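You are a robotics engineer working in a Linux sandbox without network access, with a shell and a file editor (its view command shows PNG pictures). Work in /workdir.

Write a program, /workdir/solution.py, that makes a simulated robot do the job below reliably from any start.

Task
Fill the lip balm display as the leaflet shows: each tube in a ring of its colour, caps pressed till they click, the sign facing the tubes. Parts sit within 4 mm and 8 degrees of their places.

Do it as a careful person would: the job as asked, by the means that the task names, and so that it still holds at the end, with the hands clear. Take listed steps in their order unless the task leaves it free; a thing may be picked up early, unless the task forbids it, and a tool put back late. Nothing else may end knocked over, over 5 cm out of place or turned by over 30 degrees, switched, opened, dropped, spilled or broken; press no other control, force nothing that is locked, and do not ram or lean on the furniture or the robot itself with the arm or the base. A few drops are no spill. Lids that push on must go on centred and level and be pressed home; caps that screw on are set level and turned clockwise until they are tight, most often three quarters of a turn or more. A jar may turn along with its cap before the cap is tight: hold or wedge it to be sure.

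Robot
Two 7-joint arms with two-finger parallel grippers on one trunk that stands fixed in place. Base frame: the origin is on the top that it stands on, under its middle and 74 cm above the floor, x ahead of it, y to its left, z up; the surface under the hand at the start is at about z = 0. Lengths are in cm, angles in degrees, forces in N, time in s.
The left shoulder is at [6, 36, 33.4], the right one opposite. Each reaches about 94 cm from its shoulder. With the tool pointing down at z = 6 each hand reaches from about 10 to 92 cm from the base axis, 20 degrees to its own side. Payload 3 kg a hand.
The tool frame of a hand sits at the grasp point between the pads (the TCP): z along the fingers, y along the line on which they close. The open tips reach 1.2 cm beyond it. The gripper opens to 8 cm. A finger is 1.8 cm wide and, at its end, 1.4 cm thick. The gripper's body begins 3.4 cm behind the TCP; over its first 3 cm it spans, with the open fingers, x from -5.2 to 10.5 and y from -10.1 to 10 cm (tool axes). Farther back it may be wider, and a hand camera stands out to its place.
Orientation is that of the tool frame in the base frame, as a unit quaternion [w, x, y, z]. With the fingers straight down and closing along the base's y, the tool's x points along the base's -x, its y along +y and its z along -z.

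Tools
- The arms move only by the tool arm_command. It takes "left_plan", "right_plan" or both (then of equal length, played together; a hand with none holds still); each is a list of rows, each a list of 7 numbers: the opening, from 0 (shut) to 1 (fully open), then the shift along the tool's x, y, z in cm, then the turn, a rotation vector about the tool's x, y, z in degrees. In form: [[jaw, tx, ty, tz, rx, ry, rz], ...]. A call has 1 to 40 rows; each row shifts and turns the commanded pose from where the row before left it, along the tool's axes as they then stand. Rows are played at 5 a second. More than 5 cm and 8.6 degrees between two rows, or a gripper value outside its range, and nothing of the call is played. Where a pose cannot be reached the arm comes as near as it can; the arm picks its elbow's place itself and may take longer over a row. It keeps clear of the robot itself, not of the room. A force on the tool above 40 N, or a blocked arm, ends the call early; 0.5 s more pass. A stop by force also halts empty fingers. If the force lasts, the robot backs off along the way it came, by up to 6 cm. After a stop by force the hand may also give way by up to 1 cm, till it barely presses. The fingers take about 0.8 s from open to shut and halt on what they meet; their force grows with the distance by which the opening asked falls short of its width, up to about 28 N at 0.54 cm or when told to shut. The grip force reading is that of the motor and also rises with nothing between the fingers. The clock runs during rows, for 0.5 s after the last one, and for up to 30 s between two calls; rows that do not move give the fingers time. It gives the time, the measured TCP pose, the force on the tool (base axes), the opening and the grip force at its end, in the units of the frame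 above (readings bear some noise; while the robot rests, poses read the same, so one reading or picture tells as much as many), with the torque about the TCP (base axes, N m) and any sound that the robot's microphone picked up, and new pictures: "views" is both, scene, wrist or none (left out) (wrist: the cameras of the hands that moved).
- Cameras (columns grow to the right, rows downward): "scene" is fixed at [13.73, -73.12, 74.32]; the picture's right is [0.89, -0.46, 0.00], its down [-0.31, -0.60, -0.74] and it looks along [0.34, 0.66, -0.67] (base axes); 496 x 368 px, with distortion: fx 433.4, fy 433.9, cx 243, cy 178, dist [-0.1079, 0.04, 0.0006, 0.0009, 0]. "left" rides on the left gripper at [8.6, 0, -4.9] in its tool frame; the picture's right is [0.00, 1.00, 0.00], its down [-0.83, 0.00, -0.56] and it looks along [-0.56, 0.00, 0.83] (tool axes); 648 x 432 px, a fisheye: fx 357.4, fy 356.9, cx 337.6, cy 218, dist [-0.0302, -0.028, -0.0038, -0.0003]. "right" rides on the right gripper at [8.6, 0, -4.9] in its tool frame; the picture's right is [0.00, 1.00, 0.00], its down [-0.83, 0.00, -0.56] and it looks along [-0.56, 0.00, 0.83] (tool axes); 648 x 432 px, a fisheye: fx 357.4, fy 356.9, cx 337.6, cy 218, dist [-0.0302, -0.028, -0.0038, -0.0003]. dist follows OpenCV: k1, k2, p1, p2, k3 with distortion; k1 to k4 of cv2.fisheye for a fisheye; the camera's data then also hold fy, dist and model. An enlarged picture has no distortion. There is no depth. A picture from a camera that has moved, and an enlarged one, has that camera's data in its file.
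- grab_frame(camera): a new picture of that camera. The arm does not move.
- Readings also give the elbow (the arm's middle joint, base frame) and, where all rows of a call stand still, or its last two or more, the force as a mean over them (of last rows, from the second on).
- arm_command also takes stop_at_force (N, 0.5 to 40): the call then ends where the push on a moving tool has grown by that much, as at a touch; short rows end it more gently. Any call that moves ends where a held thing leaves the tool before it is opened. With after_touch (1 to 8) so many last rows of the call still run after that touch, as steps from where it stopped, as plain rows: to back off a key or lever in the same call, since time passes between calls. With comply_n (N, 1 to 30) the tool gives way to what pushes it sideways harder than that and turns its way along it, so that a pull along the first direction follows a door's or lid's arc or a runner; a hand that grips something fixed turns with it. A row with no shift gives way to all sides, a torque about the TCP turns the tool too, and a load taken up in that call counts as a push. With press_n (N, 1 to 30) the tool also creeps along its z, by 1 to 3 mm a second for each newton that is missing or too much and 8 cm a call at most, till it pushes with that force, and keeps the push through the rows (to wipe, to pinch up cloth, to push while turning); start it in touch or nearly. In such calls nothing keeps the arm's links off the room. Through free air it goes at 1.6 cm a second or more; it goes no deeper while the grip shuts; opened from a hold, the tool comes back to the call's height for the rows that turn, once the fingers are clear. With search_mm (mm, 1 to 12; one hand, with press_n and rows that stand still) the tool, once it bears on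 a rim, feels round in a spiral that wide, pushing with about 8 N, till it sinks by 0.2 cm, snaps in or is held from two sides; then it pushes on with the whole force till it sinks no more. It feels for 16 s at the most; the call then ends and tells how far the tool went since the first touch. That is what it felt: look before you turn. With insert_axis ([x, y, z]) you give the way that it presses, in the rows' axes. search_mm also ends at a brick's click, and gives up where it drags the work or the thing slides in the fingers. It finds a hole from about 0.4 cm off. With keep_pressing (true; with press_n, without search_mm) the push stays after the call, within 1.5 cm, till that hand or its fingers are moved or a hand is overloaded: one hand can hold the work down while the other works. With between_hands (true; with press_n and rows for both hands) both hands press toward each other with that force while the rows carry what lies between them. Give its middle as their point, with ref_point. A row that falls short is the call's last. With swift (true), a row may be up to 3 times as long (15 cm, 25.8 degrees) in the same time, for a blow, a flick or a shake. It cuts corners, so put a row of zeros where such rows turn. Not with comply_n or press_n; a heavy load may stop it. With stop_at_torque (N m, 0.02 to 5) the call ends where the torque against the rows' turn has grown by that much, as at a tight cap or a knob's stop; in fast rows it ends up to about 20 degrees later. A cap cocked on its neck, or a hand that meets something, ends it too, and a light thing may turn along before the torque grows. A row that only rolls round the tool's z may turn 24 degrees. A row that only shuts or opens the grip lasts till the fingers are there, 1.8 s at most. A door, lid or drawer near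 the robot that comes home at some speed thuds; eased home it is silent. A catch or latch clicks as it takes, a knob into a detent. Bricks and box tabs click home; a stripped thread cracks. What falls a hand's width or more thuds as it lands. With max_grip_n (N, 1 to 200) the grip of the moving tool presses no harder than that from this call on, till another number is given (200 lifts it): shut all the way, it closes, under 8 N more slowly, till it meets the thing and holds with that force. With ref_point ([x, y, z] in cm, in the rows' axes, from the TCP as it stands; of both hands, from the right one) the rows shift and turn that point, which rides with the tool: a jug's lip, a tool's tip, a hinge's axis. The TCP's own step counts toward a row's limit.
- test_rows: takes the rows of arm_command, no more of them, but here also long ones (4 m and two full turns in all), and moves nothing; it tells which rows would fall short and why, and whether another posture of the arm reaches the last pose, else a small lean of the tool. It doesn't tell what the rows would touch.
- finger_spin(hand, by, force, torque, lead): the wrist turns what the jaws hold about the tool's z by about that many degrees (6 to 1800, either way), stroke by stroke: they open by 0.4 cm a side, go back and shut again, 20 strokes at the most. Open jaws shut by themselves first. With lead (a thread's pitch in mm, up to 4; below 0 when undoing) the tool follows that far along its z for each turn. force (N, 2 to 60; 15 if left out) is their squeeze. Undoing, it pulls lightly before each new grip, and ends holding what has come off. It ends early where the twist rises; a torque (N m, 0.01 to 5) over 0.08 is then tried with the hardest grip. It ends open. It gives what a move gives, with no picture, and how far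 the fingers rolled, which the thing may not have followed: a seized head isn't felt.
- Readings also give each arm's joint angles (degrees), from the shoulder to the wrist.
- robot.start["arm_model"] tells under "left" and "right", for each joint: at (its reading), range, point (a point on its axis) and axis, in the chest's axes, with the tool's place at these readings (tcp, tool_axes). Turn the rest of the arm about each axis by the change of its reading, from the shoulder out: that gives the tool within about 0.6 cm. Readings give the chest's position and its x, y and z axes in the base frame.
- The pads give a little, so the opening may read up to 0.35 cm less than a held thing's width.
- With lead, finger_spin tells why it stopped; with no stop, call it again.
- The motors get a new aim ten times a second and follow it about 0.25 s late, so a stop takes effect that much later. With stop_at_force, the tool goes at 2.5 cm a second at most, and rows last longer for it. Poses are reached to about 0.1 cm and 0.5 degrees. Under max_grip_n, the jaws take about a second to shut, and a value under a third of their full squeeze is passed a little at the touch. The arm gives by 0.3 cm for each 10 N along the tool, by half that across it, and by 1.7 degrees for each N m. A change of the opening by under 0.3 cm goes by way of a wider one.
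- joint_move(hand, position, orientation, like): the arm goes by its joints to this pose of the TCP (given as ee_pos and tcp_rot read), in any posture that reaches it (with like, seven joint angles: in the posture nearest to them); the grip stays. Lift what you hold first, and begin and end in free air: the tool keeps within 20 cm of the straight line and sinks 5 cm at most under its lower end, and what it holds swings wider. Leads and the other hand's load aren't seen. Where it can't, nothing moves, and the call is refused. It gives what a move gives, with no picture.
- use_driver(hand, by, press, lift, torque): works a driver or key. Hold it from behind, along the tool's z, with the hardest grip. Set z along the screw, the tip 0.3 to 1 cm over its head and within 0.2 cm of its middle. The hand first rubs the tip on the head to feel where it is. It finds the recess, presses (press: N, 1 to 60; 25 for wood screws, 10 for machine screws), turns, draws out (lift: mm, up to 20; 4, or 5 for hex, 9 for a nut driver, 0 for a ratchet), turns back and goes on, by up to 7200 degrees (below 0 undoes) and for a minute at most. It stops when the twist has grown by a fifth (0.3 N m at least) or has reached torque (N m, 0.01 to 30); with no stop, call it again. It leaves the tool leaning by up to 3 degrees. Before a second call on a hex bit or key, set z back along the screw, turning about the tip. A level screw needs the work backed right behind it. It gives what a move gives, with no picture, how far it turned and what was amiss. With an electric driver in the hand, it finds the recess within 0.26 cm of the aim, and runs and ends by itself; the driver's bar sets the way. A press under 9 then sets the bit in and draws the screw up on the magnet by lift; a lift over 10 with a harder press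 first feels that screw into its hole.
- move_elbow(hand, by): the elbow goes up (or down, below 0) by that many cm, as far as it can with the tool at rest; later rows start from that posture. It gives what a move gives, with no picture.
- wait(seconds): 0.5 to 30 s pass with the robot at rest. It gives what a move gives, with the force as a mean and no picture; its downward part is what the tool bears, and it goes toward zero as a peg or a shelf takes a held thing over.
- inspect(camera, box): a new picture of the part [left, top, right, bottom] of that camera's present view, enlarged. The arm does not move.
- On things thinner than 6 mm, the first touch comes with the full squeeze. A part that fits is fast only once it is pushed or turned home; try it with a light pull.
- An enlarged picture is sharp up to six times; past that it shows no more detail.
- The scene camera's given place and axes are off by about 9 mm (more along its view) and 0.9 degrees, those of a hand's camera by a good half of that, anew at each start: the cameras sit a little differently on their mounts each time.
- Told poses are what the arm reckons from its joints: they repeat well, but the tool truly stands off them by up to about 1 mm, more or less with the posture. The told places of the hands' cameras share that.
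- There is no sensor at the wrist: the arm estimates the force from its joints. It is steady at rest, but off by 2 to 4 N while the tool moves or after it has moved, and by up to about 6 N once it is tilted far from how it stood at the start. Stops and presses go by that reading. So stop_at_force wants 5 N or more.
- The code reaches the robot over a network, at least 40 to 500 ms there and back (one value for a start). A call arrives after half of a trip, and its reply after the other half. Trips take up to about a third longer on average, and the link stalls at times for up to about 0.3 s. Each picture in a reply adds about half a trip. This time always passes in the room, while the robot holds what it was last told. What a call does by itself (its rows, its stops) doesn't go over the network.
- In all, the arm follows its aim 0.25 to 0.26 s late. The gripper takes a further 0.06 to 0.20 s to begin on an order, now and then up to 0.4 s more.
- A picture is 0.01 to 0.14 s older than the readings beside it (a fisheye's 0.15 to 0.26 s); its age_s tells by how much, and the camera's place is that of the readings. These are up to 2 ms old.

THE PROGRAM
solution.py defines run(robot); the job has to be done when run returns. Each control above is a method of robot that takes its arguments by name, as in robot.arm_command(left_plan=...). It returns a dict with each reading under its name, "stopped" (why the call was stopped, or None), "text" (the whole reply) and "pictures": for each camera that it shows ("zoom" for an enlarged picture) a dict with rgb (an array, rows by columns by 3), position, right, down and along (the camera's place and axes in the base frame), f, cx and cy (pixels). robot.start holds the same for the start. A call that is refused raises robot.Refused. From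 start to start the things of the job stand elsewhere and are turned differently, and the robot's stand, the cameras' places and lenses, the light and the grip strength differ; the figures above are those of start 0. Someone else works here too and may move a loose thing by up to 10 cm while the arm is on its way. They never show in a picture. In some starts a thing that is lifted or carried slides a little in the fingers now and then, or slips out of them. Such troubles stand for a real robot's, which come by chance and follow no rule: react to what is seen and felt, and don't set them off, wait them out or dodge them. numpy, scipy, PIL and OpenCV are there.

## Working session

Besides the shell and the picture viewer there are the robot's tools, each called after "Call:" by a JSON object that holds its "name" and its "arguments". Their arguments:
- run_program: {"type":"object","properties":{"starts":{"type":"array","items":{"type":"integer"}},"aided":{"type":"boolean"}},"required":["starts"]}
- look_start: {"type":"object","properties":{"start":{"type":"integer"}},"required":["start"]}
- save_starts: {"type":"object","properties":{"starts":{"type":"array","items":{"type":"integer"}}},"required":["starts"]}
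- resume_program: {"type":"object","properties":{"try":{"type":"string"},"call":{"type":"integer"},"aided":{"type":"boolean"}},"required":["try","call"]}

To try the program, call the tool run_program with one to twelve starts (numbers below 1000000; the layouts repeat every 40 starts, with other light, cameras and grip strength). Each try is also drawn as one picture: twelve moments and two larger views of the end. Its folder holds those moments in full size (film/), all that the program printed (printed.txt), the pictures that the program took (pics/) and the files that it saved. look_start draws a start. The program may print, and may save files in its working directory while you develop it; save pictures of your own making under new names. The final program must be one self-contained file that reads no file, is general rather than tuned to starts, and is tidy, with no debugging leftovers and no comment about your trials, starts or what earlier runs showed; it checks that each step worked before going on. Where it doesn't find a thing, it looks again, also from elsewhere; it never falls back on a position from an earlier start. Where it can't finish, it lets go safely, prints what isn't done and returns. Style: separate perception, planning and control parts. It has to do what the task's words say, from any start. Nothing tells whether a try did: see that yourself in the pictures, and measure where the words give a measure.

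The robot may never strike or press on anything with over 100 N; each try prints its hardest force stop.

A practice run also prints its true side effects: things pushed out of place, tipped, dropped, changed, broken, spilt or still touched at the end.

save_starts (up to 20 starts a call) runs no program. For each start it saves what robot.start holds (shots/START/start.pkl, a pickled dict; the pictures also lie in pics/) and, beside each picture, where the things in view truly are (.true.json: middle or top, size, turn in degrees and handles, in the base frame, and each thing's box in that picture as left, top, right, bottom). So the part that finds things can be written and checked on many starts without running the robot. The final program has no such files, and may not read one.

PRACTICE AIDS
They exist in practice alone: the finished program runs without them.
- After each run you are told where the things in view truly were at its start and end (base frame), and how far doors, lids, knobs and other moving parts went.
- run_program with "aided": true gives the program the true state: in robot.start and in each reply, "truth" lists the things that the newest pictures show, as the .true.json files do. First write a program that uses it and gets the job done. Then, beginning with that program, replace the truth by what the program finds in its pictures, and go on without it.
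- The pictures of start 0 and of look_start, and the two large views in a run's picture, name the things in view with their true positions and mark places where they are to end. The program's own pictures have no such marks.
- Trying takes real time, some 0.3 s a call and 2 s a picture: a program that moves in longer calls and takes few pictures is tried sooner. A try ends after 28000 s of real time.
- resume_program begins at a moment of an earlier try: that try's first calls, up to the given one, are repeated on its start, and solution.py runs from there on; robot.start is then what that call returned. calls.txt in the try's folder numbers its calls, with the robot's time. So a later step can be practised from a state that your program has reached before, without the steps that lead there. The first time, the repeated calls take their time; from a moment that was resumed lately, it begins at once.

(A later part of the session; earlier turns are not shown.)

Call:
{"name": "run_program", "arguments": {"starts": [249,252,256,259,260,262,264,265,267,270], "aided": true}}

```text
start 249: the program ran to its end; ended at 912 s after 523 calls; force stops 0; side effects: none; picture: runs/024_start249/film.png
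truly, at the start (base frame, cm): display block middle [18.6, 3.0, 2.3], turned -119.0 degrees; orange lip balm middle [20.6, -34.5, 3.0], turned 136.0 degrees; purple lip balm middle [37.6, -8.8, 3.0], turned -159.0 degrees; purple lip balm middle [51.1, -2.9, 3.0], turned 39.0 degrees; orange lip balm middle [32.1, -45.3, 3.0], turned -159.0 degrees; green lip balm middle [45.0, -10.7, 3.0], turned 172.0 degrees; orange lip balm middle [51.7, -42.1, 3.0], turned -130.0 degrees; green lip balm middle [32.0, -35.0, 3.5], turned 115.0 degrees; lip balm sign middle [40.3, 27.5, 6.5], turned -90.0 degrees; lip balm cap middle [35.9, 40.3, 1.1], turned 166.0 degrees; lip balm cap middle [55.7, 12.8, 1.1], turned 10.0 degrees; lip balm cap middle [42.1, 4.6, 1.1], turned 49.0 degrees; lip balm cap middle [42.6, 12.8, 1.1], turned 40.0 degrees; lip balm cap middle [45.1, 23.5, 1.1], turned -146.0 degrees; lip balm cap middle [43.8, -6.9, 1.1], turned 64.0 degrees; lip balm cap middle [53.8, 18.7, 1.1], turned 158.0 degrees
truly, at the end (base frame, cm): display block middle [18.6, 3.0, 2.3], turned -119.0 degrees; orange lip balm middle [15.0, 5.1, 4.2], turned 67.0 degrees; purple lip balm middle [18.3, 0.6, 6.0], turned 169.0 degrees; purple lip balm middle [20.6, 4.5, 6.0], turned 119.0 degrees; orange lip balm middle [16.1, -3.5, 6.0], turned -138.0 degrees; green lip balm middle [17.3, 9.1, 4.2], turned -117.0 degrees; orange lip balm middle [22.9, 8.6, 6.0], turned -61.0 degrees; green lip balm middle [12.6, 1.1, 4.2], turned 124.0 degrees; lip balm sign middle [23.4, 0.5, 9.0], turned -119.0 degrees; lip balm cap middle [15.0, 5.1, 6.9], turned -20.0 degrees; lip balm cap middle [20.6, 4.5, 8.7], turned 30.0 degrees; lip balm cap middle [16.1, -3.5, 8.7], turned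 -21.0 degrees; lip balm cap middle [18.3, 0.6, 8.7], turned -10.0 degrees; lip balm cap middle [12.6, 1.1, 6.9], turned 54.0 degrees; lip balm cap middle [17.3, 9.1, 6.9], turned -46.0 degrees; lip balm cap middle [22.9, 8.6, 8.7], turned -132.0 degrees
@523 undone []
@523 t 912.3 pics 125 calls 523

start 252: the program ran to its end; ended at 1024 s after 533 calls; force stops 0; side effects: none; picture: runs/024_start252/film.png
truly, at the start (base frame, cm): display block middle [30.5, -5.5, 2.3], turned -90.0 degrees; orange lip balm middle [18.9, -44.8, 3.5], turned 2.0 degrees; purple lip balm middle [32.9, -30.9, 3.5], turned 128.0 degrees; purple lip balm middle [30.3, -20.9, 3.0], turned 64.0 degrees; orange lip balm middle [35.9, -21.0, 3.0], turned 161.0 degrees; green lip balm middle [44.5, -0.1, 3.0], turned 19.0 degrees; orange lip balm middle [18.8, -11.6, 3.0], turned -68.0 degrees; green lip balm middle [22.6, -23.3, 3.0], turned 120.0 degrees; lip balm sign middle [38.5, 23.5, 6.5], turned -90.0 degrees; lip balm cap middle [16.1, 16.9, 1.1], turned 86.0 degrees; lip balm cap middle [29.0, 34.9, 1.1], turned 60.0 degrees; lip balm cap middle [19.5, 3.3, 1.1], turned 22.0 degrees; lip balm cap middle [39.1, 8.1, 1.1], turned 45.0 degrees; lip balm cap middle [34.3, 17.5, 1.6], turned -96.0 degrees; lip balm cap middle [17.4, 26.9, 1.1], turned -175.0 degrees; lip balm cap middle [45.6, 11.6, 1.1], turned 176.0 degrees
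truly, at the end (base frame, cm): display block middle [30.5, -5.5, 2.3], turned -90.0 degrees; orange lip balm middle [26.3, -5.5, 4.2], turned 11.0 degrees; purple lip balm middle [31.5, -7.9, 6.0], turned 138.0 degrees; purple lip balm middle [31.5, -3.2, 6.0], turned 74.0 degrees; orange lip balm middle [31.5, 1.4, 6.0], turned -169.0 degrees; green lip balm middle [26.3, -0.9, 4.2], turned -71.0 degrees; orange lip balm middle [31.6, -12.4, 6.0], turned -58.0 degrees; green lip balm middle [26.3, -10.1, 4.2], turned 43.0 degrees; lip balm sign middle [36.1, -5.5, 9.0], turned -90.0 degrees; lip balm cap middle [31.6, -12.4, 8.7], turned -64.0 degrees; lip balm cap middle [26.3, -10.1, 6.9], turned -11.0 degrees; lip balm cap middle [31.5, -3.2, 8.7], turned -27.0 degrees; lip balm cap middle [31.5, 1.4, 8.7], turned 75.0 degrees; lip balm cap middle [26.3, -0.9, 6.9], turned 24.0 degrees; lip balm cap middle [26.3, -5.5, 6.9], turned -145.0 degrees; lip balm cap middle [31.5, -7.9, 8.7], turned 156.0 degrees
@533 undone []
@533 t 1024.3 pics 126 calls 533

start 256: the program ran to its end; ended at 672 s after 455 calls; force stops 0; side effects: none; picture: runs/024_start256/film.png
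truly, at the start (base frame, cm): display block middle [37.5, 3.9, 2.3], turned 147.0 degrees; orange lip balm middle [51.6, -18.3, 3.0], turned 79.0 degrees; purple lip balm middle [18.4, -6.9, 3.0], turned 128.0 degrees; purple lip balm middle [29.1, -20.6, 3.5], turned 75.0 degrees; orange lip balm middle [22.5, -8.2, 3.0], turned -125.0 degrees; green lip balm middle [37.5, -10.9, 3.0], turned -153.0 degrees; orange lip balm middle [37.9, -36.7, 3.0], turned 115.0 degrees; green lip balm middle [39.7, -22.8, 3.5], turned 34.0 degrees; lip balm sign middle [41.3, 34.7, 6.5], turned -86.0 degrees; lip balm cap middle [33.8, 37.1, 1.6], turned -144.0 degrees; lip balm cap middle [27.6, 31.6, 1.6], turned 169.0 degrees; lip balm cap middle [20.3, 6.7, 1.1], turned -58.0 degrees; lip balm cap middle [36.1, 19.1, 1.1], turned 160.0 degrees; lip balm cap middle [24.9, 19.6, 1.1], turned 120.0 degrees; lip balm cap middle [54.4, 30.0, 1.1], turned 168.0 degrees; lip balm cap middle [50.2, 22.8, 1.1], turned 117.0 degrees
truly, at the end (base frame, cm): display block middle [37.5, 3.9, 2.3], turned 147.0 degrees; orange lip balm middle [42.8, -0.6, 6.0], turned 147.0 degrees; purple lip balm middle [38.9, 1.8, 6.0], turned -144.0 degrees; purple lip balm middle [35.1, 4.3, 6.0], turned 113.0 degrees; orange lip balm middle [31.1, 6.8, 6.0], turned -87.0 degrees; green lip balm middle [43.6, 5.0, 4.2], turned -155.0 degrees; orange lip balm middle [39.8, 7.5, 4.2], turned 133.0 degrees; green lip balm middle [35.9, 10.0, 4.2], turned 21.0 degrees; lip balm sign middle [34.6, -0.6, 9.0], turned 147.0 degrees; lip balm cap middle [35.9, 10.0, 6.9], turned 153.0 degrees; lip balm cap middle [39.8, 7.5, 6.9], turned 126.0 degrees; lip balm cap middle [35.1, 4.3, 8.7], turned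 -101.0 degrees; lip balm cap middle [31.1, 6.8, 8.7], turned 157.0 degrees; lip balm cap middle [43.6, 5.0, 6.9], turned 67.0 degrees; lip balm cap middle [42.8, -0.6, 8.7], turned 115.0 degrees; lip balm cap middle [38.9, 1.8, 8.7], turned 44.0 degrees
@455 undone []
@455 t 672.1 pics 112 calls 455

start 259: the program ran to its end; ended at 1708 s after 900 calls; force stops 0; side effects: none; picture: runs/024_start259/film.png
truly, at the start (base frame, cm): display block middle [38.2, 2.0, 2.3], turned -7.0 degrees; orange lip balm middle [24.5, -11.8, 3.0], turned -65.0 degrees; purple lip balm middle [48.7, -29.9, 3.0], turned 162.0 degrees; purple lip balm middle [29.5, -9.8, 3.0], turned -56.0 degrees; orange lip balm middle [42.7, -37.0, 3.0], turned 100.0 degrees; green lip balm middle [23.3, -22.7, 3.0], turned -31.0 degrees; orange lip balm middle [23.7, -28.1, 3.0], turned -155.0 degrees; green lip balm middle [43.4, -16.0, 3.5], turned 73.0 degrees; lip balm sign middle [43.9, 32.6, 6.5], turned -91.0 degrees; lip balm cap middle [48.2, 15.6, 1.1], turned 124.0 degrees; lip balm cap middle [22.8, 23.7, 1.1], turned 99.0 degrees; lip balm cap middle [52.6, 41.7, 1.1], turned 44.0 degrees; lip balm cap middle [17.9, -1.0, 1.1], turned -3.0 degrees; lip balm cap middle [36.7, 27.9, 1.6], turned 84.0 degrees; lip balm cap middle [18.6, 37.9, 1.1], turned 125.0 degrees; lip balm cap middle [51.6, 24.5, 1.1], turned -9.0 degrees
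truly, at the end (base frame, cm): display block middle [38.2, 2.0, 2.3], turned -7.0 degrees; orange lip balm middle [35.6, 21.6, 0.8], turned 99.0 degrees; purple lip balm middle [36.1, 3.3, 6.0], turned -75.0 degrees; purple lip balm middle [53.3, 0.6, 0.8], turned -28.0 degrees; orange lip balm middle [31.5, 3.9, 6.0], turned 163.0 degrees; green lip balm middle [23.3, -22.7, 3.0], turned -31.0 degrees; orange lip balm middle [45.1, 2.2, 6.0], turned -143.0 degrees; green lip balm middle [33.1, -1.5, 4.2], turned 75.0 degrees; lip balm sign middle [43.8, 32.8, 6.5], turned -90.0 degrees; lip balm cap middle [36.1, 3.3, 8.7], turned 147.0 degrees; lip balm cap middle [22.8, 23.7, 1.1], turned 99.0 degrees; lip balm cap middle [31.5, 3.9, 8.7], turned 56.0 degrees; lip balm cap middle [17.9, -1.0, 1.1], turned -3.0 degrees; lip balm cap middle [36.7, 27.9, 1.6], turned 84.0 degrees; lip balm cap middle [18.6, 37.9, 1.1], turned 125.0 degrees; lip balm cap middle [45.1, 2.2, 8.7], turned -107.0 degrees
@97 the purple tube slipped from the fingers
@271 no purple tube is in sight and in reach
@310 no purple tube is in sight and in reach
@345 no purple tube is in sight and in reach
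@385 no purple tube is in sight and in reach
@420 no purple tube is in sight and in reach
@459 no purple tube is in sight and in reach
@675 the orange tube slipped from the fingers
@711 no orange tube is in sight and in reach
@748 no orange tube is in sight and in reach
@784 no orange tube is in sight and in reach
@819 no orange tube is in sight and in reach
@854 no orange tube is in sight and in reach
@891 no orange tube is in sight and in reach
@900   File "solution.py", line 2469, in g
    return f(s, *a, **k)
  File "solution.py", line 2001, in look_everywhere
    views = self.mover.survey()
  File "solution.py", line 1917, in survey
    views.append(hand.look())
                 ~~~~~~~~~^^
  File "solution.py", line 1832, in look
    return self.view(self.robot.grab_frame(camera=self.name)["pictures"][self.name])
                     ~~~~~~~~~~~~~~~~~~~~~^^^^^^^^^^^^^^^^^^
  File "solution.py", line 2421, in call
    assert _S['k'] < _S.get('limit', 900), 'dev limit'
           ^^^^^^^^^^^^^^^^^^^^^^^^^^^^^^
AssertionError: dev limit

@900 t 1707.5 pics 296 calls 900

start 260: the program ran to its end; ended at 799 s after 492 calls; force stops 0; side effects: none; picture: runs/024_start260/film.png
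truly, at the start (base frame, cm): display block middle [35.3, 0.7, 2.3], turned -90.0 degrees; orange lip balm middle [47.4, 0.8, 3.0], turned 115.0 degrees; purple lip balm middle [22.4, -9.2, 3.0], turned 44.0 degrees; purple lip balm middle [50.7, -24.5, 3.0], turned -63.0 degrees; orange lip balm middle [51.0, -20.8, 3.0], turned -107.0 degrees; green lip balm middle [30.9, -14.4, 3.0], turned -30.0 degrees; orange lip balm middle [15.6, -26.2, 3.0], turned 120.0 degrees; green lip balm middle [49.8, -40.8, 3.0], turned 64.0 degrees; lip balm sign middle [42.4, 29.3, 6.5], turned -92.0 degrees; lip balm cap middle [49.5, 19.0, 1.1], turned -178.0 degrees; lip balm cap middle [37.8, 21.0, 1.6], turned -73.0 degrees; lip balm cap middle [24.8, -1.2, 1.1], turned 124.0 degrees; lip balm cap middle [26.0, 26.8, 1.6], turned -48.0 degrees; lip balm cap middle [25.9, 36.2, 1.6], turned 132.0 degrees; lip balm cap middle [18.7, 5.5, 1.1], turned -5.0 degrees; lip balm cap middle [42.8, 15.3, 1.1], turned 43.0 degrees
truly, at the end (base frame, cm): display block middle [35.3, 0.7, 2.3], turned -90.0 degrees; orange lip balm middle [36.3, 7.6, 6.0], turned 106.0 degrees; purple lip balm middle [36.3, 3.0, 6.0], turned 75.0 degrees; purple lip balm middle [36.3, -1.7, 6.0], turned -3.0 degrees; orange lip balm middle [36.3, -6.2, 6.0], turned 173.0 degrees; green lip balm middle [31.1, -3.9, 4.2], turned -110.0 degrees; orange lip balm middle [31.1, 0.7, 4.2], turned 70.0 degrees; green lip balm middle [31.1, 5.2, 4.2], turned -156.0 degrees; lip balm sign middle [40.8, 0.6, 9.0], turned -90.0 degrees; lip balm cap middle [36.3, 7.6, 8.7], turned 123.0 degrees; lip balm cap middle [31.1, 0.7, 6.9], turned -23.0 degrees; lip balm cap middle [36.3, -1.7, 8.7], turned 43.0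 degrees; lip balm cap middle [31.1, 5.2, 6.9], turned -59.0 degrees; lip balm cap middle [31.1, -3.9, 6.9], turned -38.0 degrees; lip balm cap middle [36.3, -6.2, 8.7], turned -36.0 degrees; lip balm cap middle [36.3, 3.0, 8.7], turned 53.0 degrees
@228 the white cap is no longer as it was seen
@492 undone []
@492 t 799.4 pics 117 calls 492

start 262: the program ran to its end; ended at 962 s after 494 calls; force stops 0; side effects: none; picture: runs/024_start262/film.png
truly, at the start (base frame, cm): display block middle [38.1, -10.3, 2.3], turned 2.0 degrees; orange lip balm middle [47.8, -52.5, 3.0], turned -58.0 degrees; purple lip balm middle [20.5, -26.3, 3.0], turned 89.0 degrees; purple lip balm middle [19.9, -18.6, 3.0], turned -140.0 degrees; orange lip balm middle [39.9, -44.2, 3.5], turned 93.0 degrees; green lip balm middle [24.7, -17.5, 3.0], turned -61.0 degrees; orange lip balm middle [34.6, -26.4, 3.0], turned -92.0 degrees; green lip balm middle [48.9, -34.2, 3.0], turned 1.0 degrees; lip balm sign middle [44.0, 19.3, 6.5], turned -85.0 degrees; lip balm cap middle [38.3, 25.4, 1.6], turned -177.0 degrees; lip balm cap middle [22.4, 24.4, 1.1], turned -44.0 degrees; lip balm cap middle [28.7, 22.3, 1.6], turned -98.0 degrees; lip balm cap middle [24.3, 33.3, 1.1], turned -117.0 degrees; lip balm cap middle [55.4, 1.2, 1.1], turned -98.0 degrees; lip balm cap middle [37.7, 20.4, 1.6], turned 163.0 degrees; lip balm cap middle [40.1, 1.6, 1.1], turned -85.0 degrees
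truly, at the end (base frame, cm): display block middle [38.1, -10.3, 2.3], turned 2.0 degrees; orange lip balm middle [31.2, -9.5, 6.0], turned 14.0 degrees; purple lip balm middle [40.4, -9.2, 6.0], turned 70.0 degrees; purple lip balm middle [35.7, -9.4, 6.0], turned -148.0 degrees; orange lip balm middle [45.0, -9.1, 6.0], turned 104.0 degrees; green lip balm middle [33.6, -14.6, 4.2], turned 0.0 degrees; orange lip balm middle [38.2, -14.5, 4.2], turned -70.0 degrees; green lip balm middle [42.8, -14.4, 4.2], turned 62.0 degrees; lip balm sign middle [37.8, -4.9, 9.0], turned 2.0 degrees; lip balm cap middle [38.2, -14.5, 6.9], turned 99.0 degrees; lip balm cap middle [45.0, -9.1, 8.7], turned -162.0 degrees; lip balm cap middle [33.6, -14.6, 6.9], turned 174.0 degrees; lip balm cap middle [42.8, -14.4, 6.9], turned -156.0 degrees; lip balm cap middle [35.7, -9.4, 8.7], turned -136.0 degrees; lip balm cap middle [40.4, -9.2, 8.7], turned -165.0 degrees; lip balm cap middle [31.2, -9.5, 8.7], turned -94.0 degrees
@398 the white cap is no longer as it was seen
@494 undone []
@494 t 961.9 pics 119 calls 494

start 264: the program ran to its end; ended at 996 s after 595 calls; force stops 0; side effects: none; picture: runs/024_start264/film.png
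truly, at the start (base frame, cm): display block middle [34.1, 7.2, 2.3], turned -133.0 degrees; orange lip balm middle [22.4, -26.5, 3.5], turned 27.0 degrees; purple lip balm middle [40.7, -28.8, 3.5], turned 159.0 degrees; purple lip balm middle [46.3, -20.2, 3.0], turned 38.0 degrees; orange lip balm middle [37.0, -36.3, 3.0], turned -168.0 degrees; green lip balm middle [12.5, -14.9, 3.0], turned -62.0 degrees; orange lip balm middle [27.6, -19.7, 3.5], turned -14.0 degrees; green lip balm middle [14.7, -9.1, 3.0], turned -146.0 degrees; lip balm sign middle [37.9, 32.1, 6.5], turned -93.0 degrees; lip balm cap middle [23.7, 28.4, 1.6], turned 52.0 degrees; lip balm cap middle [12.3, 10.1, 1.1], turned 125.0 degrees; lip balm cap middle [33.4, 34.0, 1.6], turned 94.0 degrees; lip balm cap middle [19.9, -7.9, 1.1], turned -11.0 degrees; lip balm cap middle [26.4, 45.9, 1.1], turned -44.0 degrees; lip balm cap middle [21.4, 37.8, 1.6], turned -160.0 degrees; lip balm cap middle [45.5, 38.6, 1.1], turned 33.0 degrees
truly, at the end (base frame, cm): display block middle [34.1, 7.2, 2.3], turned -133.0 degrees; orange lip balm middle [31.1, 10.1, 4.2], turned -86.0 degrees; purple lip balm middle [33.2, 4.8, 6.0], turned -174.0 degrees; purple lip balm middle [36.4, 8.2, 6.0], turned 104.0 degrees; orange lip balm middle [30.1, 1.4, 6.0], turned -122.0 degrees; green lip balm middle [27.8, 6.7, 4.2], turned 5.0 degrees; orange lip balm middle [39.6, 11.6, 6.0], turned 13.0 degrees; green lip balm middle [34.1, 13.5, 4.2], turned -114.0 degrees; lip balm sign middle [38.3, 3.3, 9.0], turned -133.0 degrees; lip balm cap middle [34.1, 13.5, 6.9], turned 39.0 degrees; lip balm cap middle [33.2, 4.8, 8.7], turned 129.0 degrees; lip balm cap middle [27.8, 6.7, 6.9], turned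 -179.0 degrees; lip balm cap middle [36.4, 8.2, 8.7], turned -103.0 degrees; lip balm cap middle [30.1, 1.4, 8.7], turned 153.0 degrees; lip balm cap middle [31.1, 10.1, 6.9], turned 157.0 degrees; lip balm cap middle [39.6, 11.6, 8.7], turned 121.0 degrees
@419 the hand met something beside the white cap
@458 no white cap is in sight and in reach
@595 undone []
@595 t 996.4 pics 154 calls 595

start 265: the program ran to its end; ended at 1081 s after 564 calls; force stops 0; side effects: none; picture: runs/024_start265/film.png
truly, at the start (base frame, cm): display block middle [33.3, 2.0, 2.3], turned -9.0 degrees; orange lip balm middle [41.5, -13.1, 3.0], turned 18.0 degrees; purple lip balm middle [36.2, -14.9, 3.0], turned 139.0 degrees; purple lip balm middle [20.4, -25.6, 3.0], turned 19.0 degrees; orange lip balm middle [27.4, -17.0, 3.0], turned 7.0 degrees; green lip balm middle [41.6, -24.3, 3.5], turned 3.0 degrees; orange lip balm middle [39.9, -35.0, 3.5], turned -87.0 degrees; green lip balm middle [23.4, -30.5, 3.0], turned 89.0 degrees; lip balm sign middle [43.5, 27.6, 6.5], turned -90.0 degrees; lip balm cap middle [52.2, 8.9, 1.1], turned -107.0 degrees; lip balm cap middle [23.1, 20.5, 0.8], turned -87.0 degrees; lip balm cap middle [56.8, 11.2, 1.1], turned -1.0 degrees; lip balm cap middle [28.8, -12.7, 1.1], turned 93.0 degrees; lip balm cap middle [40.6, 13.8, 1.1], turned -44.0 degrees; lip balm cap middle [21.1, 29.0, 1.1], turned -19.0 degrees; lip balm cap middle [32.7, 35.9, 1.6], turned -92.0 degrees
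truly, at the end (base frame, cm): display block middle [33.3, 2.0, 2.3], turned -10.0 degrees; orange lip balm middle [26.7, 4.2, 6.0], turned 60.0 degrees; purple lip balm middle [31.2, 3.4, 6.0], turned 82.0 degrees; purple lip balm middle [35.8, 2.7, 6.0], turned -23.0 degrees; orange lip balm middle [40.3, 1.9, 6.0], turned 68.0 degrees; green lip balm middle [28.0, -1.4, 4.2], turned 4.0 degrees; orange lip balm middle [32.6, -2.1, 4.2], turned -56.0 degrees; green lip balm middle [37.1, -2.9, 4.2], turned 119.0 degrees; lip balm sign middle [34.4, 7.5, 9.0], turned -10.0 degrees; lip balm cap middle [40.3, 1.9, 8.7], turned -66.0 degrees; lip balm cap middle [37.1, -2.9, 6.9], turned 12.0 degrees; lip balm cap middle [35.8, 2.7, 8.7], turned -90.0 degrees; lip balm cap middle [26.7, 4.2, 8.7], turned 109.0 degrees; lip balm cap middle [31.2, 3.4, 8.7], turned -12.0 degrees; lip balm cap middle [28.0, -1.4, 6.9], turned -49.0 degrees; lip balm cap middle [32.6, -2.1, 6.9], turned -62.0 degrees
@564 undone []
@564 t 1080.8 pics 136 calls 564

start 267: the program ran to its end; ended at 814 s after 478 calls; force stops 0; side effects: none; picture: runs/024_start267/film.png
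truly, at the start (base frame, cm): display block middle [33.2, 5.2, 2.3], turned -91.0 degrees; orange lip balm middle [47.0, 1.2, 3.0], turned 72.0 degrees; purple lip balm middle [45.4, 11.0, 3.0], turned 163.0 degrees; purple lip balm middle [47.0, -6.3, 3.0], turned -34.0 degrees; orange lip balm middle [42.5, -37.3, 3.0], turned 82.0 degrees; green lip balm middle [25.1, -30.6, 3.5], turned -30.0 degrees; orange lip balm middle [23.0, -6.3, 3.0], turned -173.0 degrees; green lip balm middle [49.1, -28.9, 3.0], turned 86.0 degrees; lip balm sign middle [43.5, 33.5, 6.5], turned -90.0 degrees; lip balm cap middle [51.2, 29.6, 1.1], turned 18.0 degrees; lip balm cap middle [14.2, 25.2, 1.1], turned -136.0 degrees; lip balm cap middle [41.3, 45.0, 1.1], turned 3.0 degrees; lip balm cap middle [36.7, 32.9, 1.6], turned -120.0 degrees; lip balm cap middle [48.8, 18.7, 1.1], turned -178.0 degrees; lip balm cap middle [21.6, -1.0, 1.1], turned -6.0 degrees; lip balm cap middle [22.1, 26.9, 1.1], turned -18.0 degrees
truly, at the end (base frame, cm): display block middle [33.2, 5.2, 2.3], turned -91.0 degrees; orange lip balm middle [34.3, 12.0, 6.0], turned 121.0 degrees; purple lip balm middle [34.3, 7.4, 6.0], turned 151.0 degrees; purple lip balm middle [34.2, 2.8, 6.0], turned 6.0 degrees; orange lip balm middle [29.0, 5.2, 4.2], turned -139.0 degrees; green lip balm middle [28.8, 0.6, 4.2], turned -100.0 degrees; orange lip balm middle [34.1, -1.8, 6.0], turned -164.0 degrees; green lip balm middle [29.1, 9.8, 4.2], turned -121.0 degrees; lip balm sign middle [38.6, 5.0, 9.0], turned -91.0 degrees; lip balm cap middle [34.2, 2.8, 8.7], turned 97.0 degrees; lip balm cap middle [28.8, 0.6, 6.9], turned -87.0 degrees; lip balm cap middle [29.0, 5.2, 6.9], turned 161.0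 degrees; lip balm cap middle [34.1, -1.8, 8.7], turned 149.0 degrees; lip balm cap middle [34.3, 12.0, 8.7], turned -149.0 degrees; lip balm cap middle [34.3, 7.4, 8.7], turned -48.0 degrees; lip balm cap middle [29.1, 9.8, 6.9], turned 1.0 degrees
@478 undone []
@478 t 813.9 pics 114 calls 478

start 270: the program ran to its end; ended at 996 s after 559 calls; force stops 1, the hardest at 44 N; side effects: none; picture: runs/024_start270/film.png
truly, at the start (base frame, cm): display block middle [34.3, 10.4, 2.3], turned -94.0 degrees; orange lip balm middle [45.4, -14.5, 3.5], turned -59.0 degrees; purple lip balm middle [23.6, 4.5, 3.0], turned -38.0 degrees; purple lip balm middle [22.0, -14.9, 3.0], turned 173.0 degrees; orange lip balm middle [31.6, -32.0, 3.0], turned 108.0 degrees; green lip balm middle [51.2, -20.0, 3.0], turned 106.0 degrees; orange lip balm middle [33.1, -22.6, 3.5], turned -123.0 degrees; green lip balm middle [40.8, -32.2, 3.0], turned 50.0 degrees; lip balm sign middle [43.5, 38.5, 6.5], turned -90.0 degrees; lip balm cap middle [45.3, 15.3, 1.1], turned -136.0 degrees; lip balm cap middle [52.4, 43.5, 1.1], turned 44.0 degrees; lip balm cap middle [20.6, 42.4, 1.1], turned -130.0 degrees; lip balm cap middle [40.2, -3.8, 1.1], turned 61.0 degrees; lip balm cap middle [32.1, 49.8, 1.1], turned -108.0 degrees; lip balm cap middle [51.6, 15.8, 1.1], turned 166.0 degrees; lip balm cap middle [18.3, 4.6, 1.1], turned 164.0 degrees
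truly, at the end (base frame, cm): display block middle [34.3, 10.4, 2.3], turned -94.0 degrees; orange lip balm middle [35.8, 17.3, 6.0], turned -24.0 degrees; purple lip balm middle [35.5, 12.7, 6.0], turned -83.0 degrees; purple lip balm middle [35.1, 8.1, 6.0], turned -152.0 degrees; orange lip balm middle [30.1, 10.8, 4.2], turned 21.0 degrees; green lip balm middle [30.4, 15.3, 4.2], turned -99.0 degrees; orange lip balm middle [34.8, 3.5, 6.0], turned -107.0 degrees; green lip balm middle [29.7, 6.2, 4.2], turned 178.0 degrees; lip balm sign middle [39.7, 9.9, 9.0], turned -94.0 degrees; lip balm cap middle [35.1, 8.1, 8.7], turned 149.0 degrees; lip balm cap middle [30.4, 15.3, 6.9], turned 59.0 degrees; lip balm cap middle [29.7, 6.2, 6.9], turned -143.0 degrees; lip balm cap middle [35.5, 12.7, 8.7], turned 76.0 degrees; lip balm cap middle [30.1, 10.8, 6.9], turned -106.0 degrees; lip balm cap middle [35.8, 17.3, 8.7], turned -98.0 degrees; lip balm cap middle [34.8, 3.5, 8.7], turned 110.0 degrees
@395 the white cap is no longer as it was seen
@408 the white cap is no longer as it was seen
@424 the white cap is no longer as it was seen
@559 undone []
@559 t 995.4 pics 133 calls 559
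```

```bash
cd /workdir/dev; ./lg 024_start259 85 345 170 | grep -v "measure_\|^  #\|height_in\|closed_end" | head -70; ./lg 024_start259 660 750 170 | grep -v "measure_\|^  #\|height_in\|closed_end"
```

```text
pick @86 left purple tube [29.46 -9.9   3.  ] pose [29.46 -9.9   4.2 ] 250 0.0 gap 3.2 cost 0.0
    find_parts o(24.4,-12.0)0.78 p(29.4,-9.7)0.55
fit @94
PRINT the purple tube slipped from the fingers
look_everywhere @98
take_stock @124
    find_parts w(48.0,15.6)0.85 w(52.5,41.8)0.84 w(36.5,27.8)0.79 pL(25.4,-10.6)0.88 w(51.3,24.4)0.81 o(23.6,-28.0)0.78 p(48.8,-30.2)0.64 w(18.3,37.8)0.67 w(22.6,23.6)0.6
attempt @135 tube 1
pick @139 right purple tube [ 48.75 -30.25   3.  ] pose [ 48.75 -30.25   4.2 ] 10 0.0 gap 3.2 cost 0.3
    find_parts pL(48.0,-30.5)0.33
fit @147
confirm @159
attempt @160 tube 2
pick @161 right purple tube [ 25.43 -10.57   0.8 ] pose [ 25.22 -10.12   1.68] 97 45.0 gap 6.0 cost 3.8
    find_parts pL(25.6,-10.7)0.95
put_down @172
look_closer @179
    find_parts pL(23.2,5.3)0.95 w(17.6,-1.1)0.71 p(25.9,7.7)0.36
attempt @188 tube 2
pick @189 right purple tube [23.22  5.3   0.8 ] pose [22.87  4.99  1.7 ] -139 35.0 gap 3.2 cost 2.8
    find_parts pL(23.3,5.2)0.96 wL(21.0,3.2)0.79
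put_down @199
look_closer @206
    find_parts pL(33.9,16.1)0.97 w(36.6,27.8)0.69
attempt @218 tube 2
pick @219 right purple tube [33.93 16.15  0.8 ] pose [34.01 16.61  1.7 ] 80 35.0 gap 3.2 cost 1.7
    find_parts pL(33.9,16.0)0.96 wL(34.5,19.0)0.62
put_down @229
look_closer @234
    find_parts pL(33.9,16.1)0.97 w(36.6,27.8)0.69
attempt @244 tube 2
pick @245 right purple tube [33.92 16.07  0.8 ] pose [33.83 15.56  1.7 ] 80 35.0 gap 3.2 cost 1.9
    find_parts pL(33.9,15.8)0.96
put_down @255
look_closer @262
    find_parts pL(53.1,0.5)0.97
attempt @271 tube 2
PRINT no purple tube is in sight and in reach
look_everywhere @271
take_stock @299
    find_parts w(48.0,15.5)0.86 w(36.5,27.8)0.81 w(51.4,24.5)0.83 w(52.4,41.7)0.89 pL(53.1,0.4)0.80 o(23.6,-28.1)0.75 oL(22.4,-17.9)0.68 w(18.4,37.7)0.54 w(22.6,23.6)0.53
attempt @310 tube 2
PRINT no purple tube is in sight and in reach
look_everywhere @310
take_stock @336
    find_parts w(52.4,41.8)0.90 pL(53.1,0.5)0.93 w(36.5,27.8)0.80 w(48.0,15.6)0.88 w(51.4,24.5)0.75 o(23.6,-28.1)0.68 oL(22.4,-17.9)0.71 w(18.3,37.8)0.62 w(22.6,23.7)0.55
attempt @345 tube 2
PRINT no purple tube is in sight and in reach
look_everywhere @345
pick @662 right orange tube [22.85  3.46  0.84] pose [22.2   3.71  1.44] -21 0.0 gap 3.2 cost 3.5
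    find_parts oL(22.9,3.6)0.93 w(17.6,-1.2)0.68
put_down @672
PRINT the orange tube slipped from the fingers
look_everywhere @676
take_stock @702
    find_parts w(36.5,27.8)0.79 pL(53.1,0.4)0.73 oL(35.6,21.6)0.75 w(18.3,37.7)0.53 w(17.6,-1.1)0.51 w(22.6,23.6)0.49 g(23.1,-22.5)0.47 gL(35.5,-44.6)0.26 gL(28.0,-43.7)0
attempt @711 tube 5
PRINT no orange tube is in sight and in reach
look_everywhere @711
take_stock @737
    find_parts pL(53.1,0.5)0.93 w(36.5,27.8)0.79 w(18.3,37.8)0.61 oL(34.1,21.5)0.71 w(22.6,23.7)0.52 w(17.6,-1.0)0.49 g(23.2,-22.6)0.46 w(37.9,21.9)0.28 gL(31.1,-44.6)0.2
attempt @748 tube 5
PRINT no orange tube is in sight and in reach
look_everywhere @748
```

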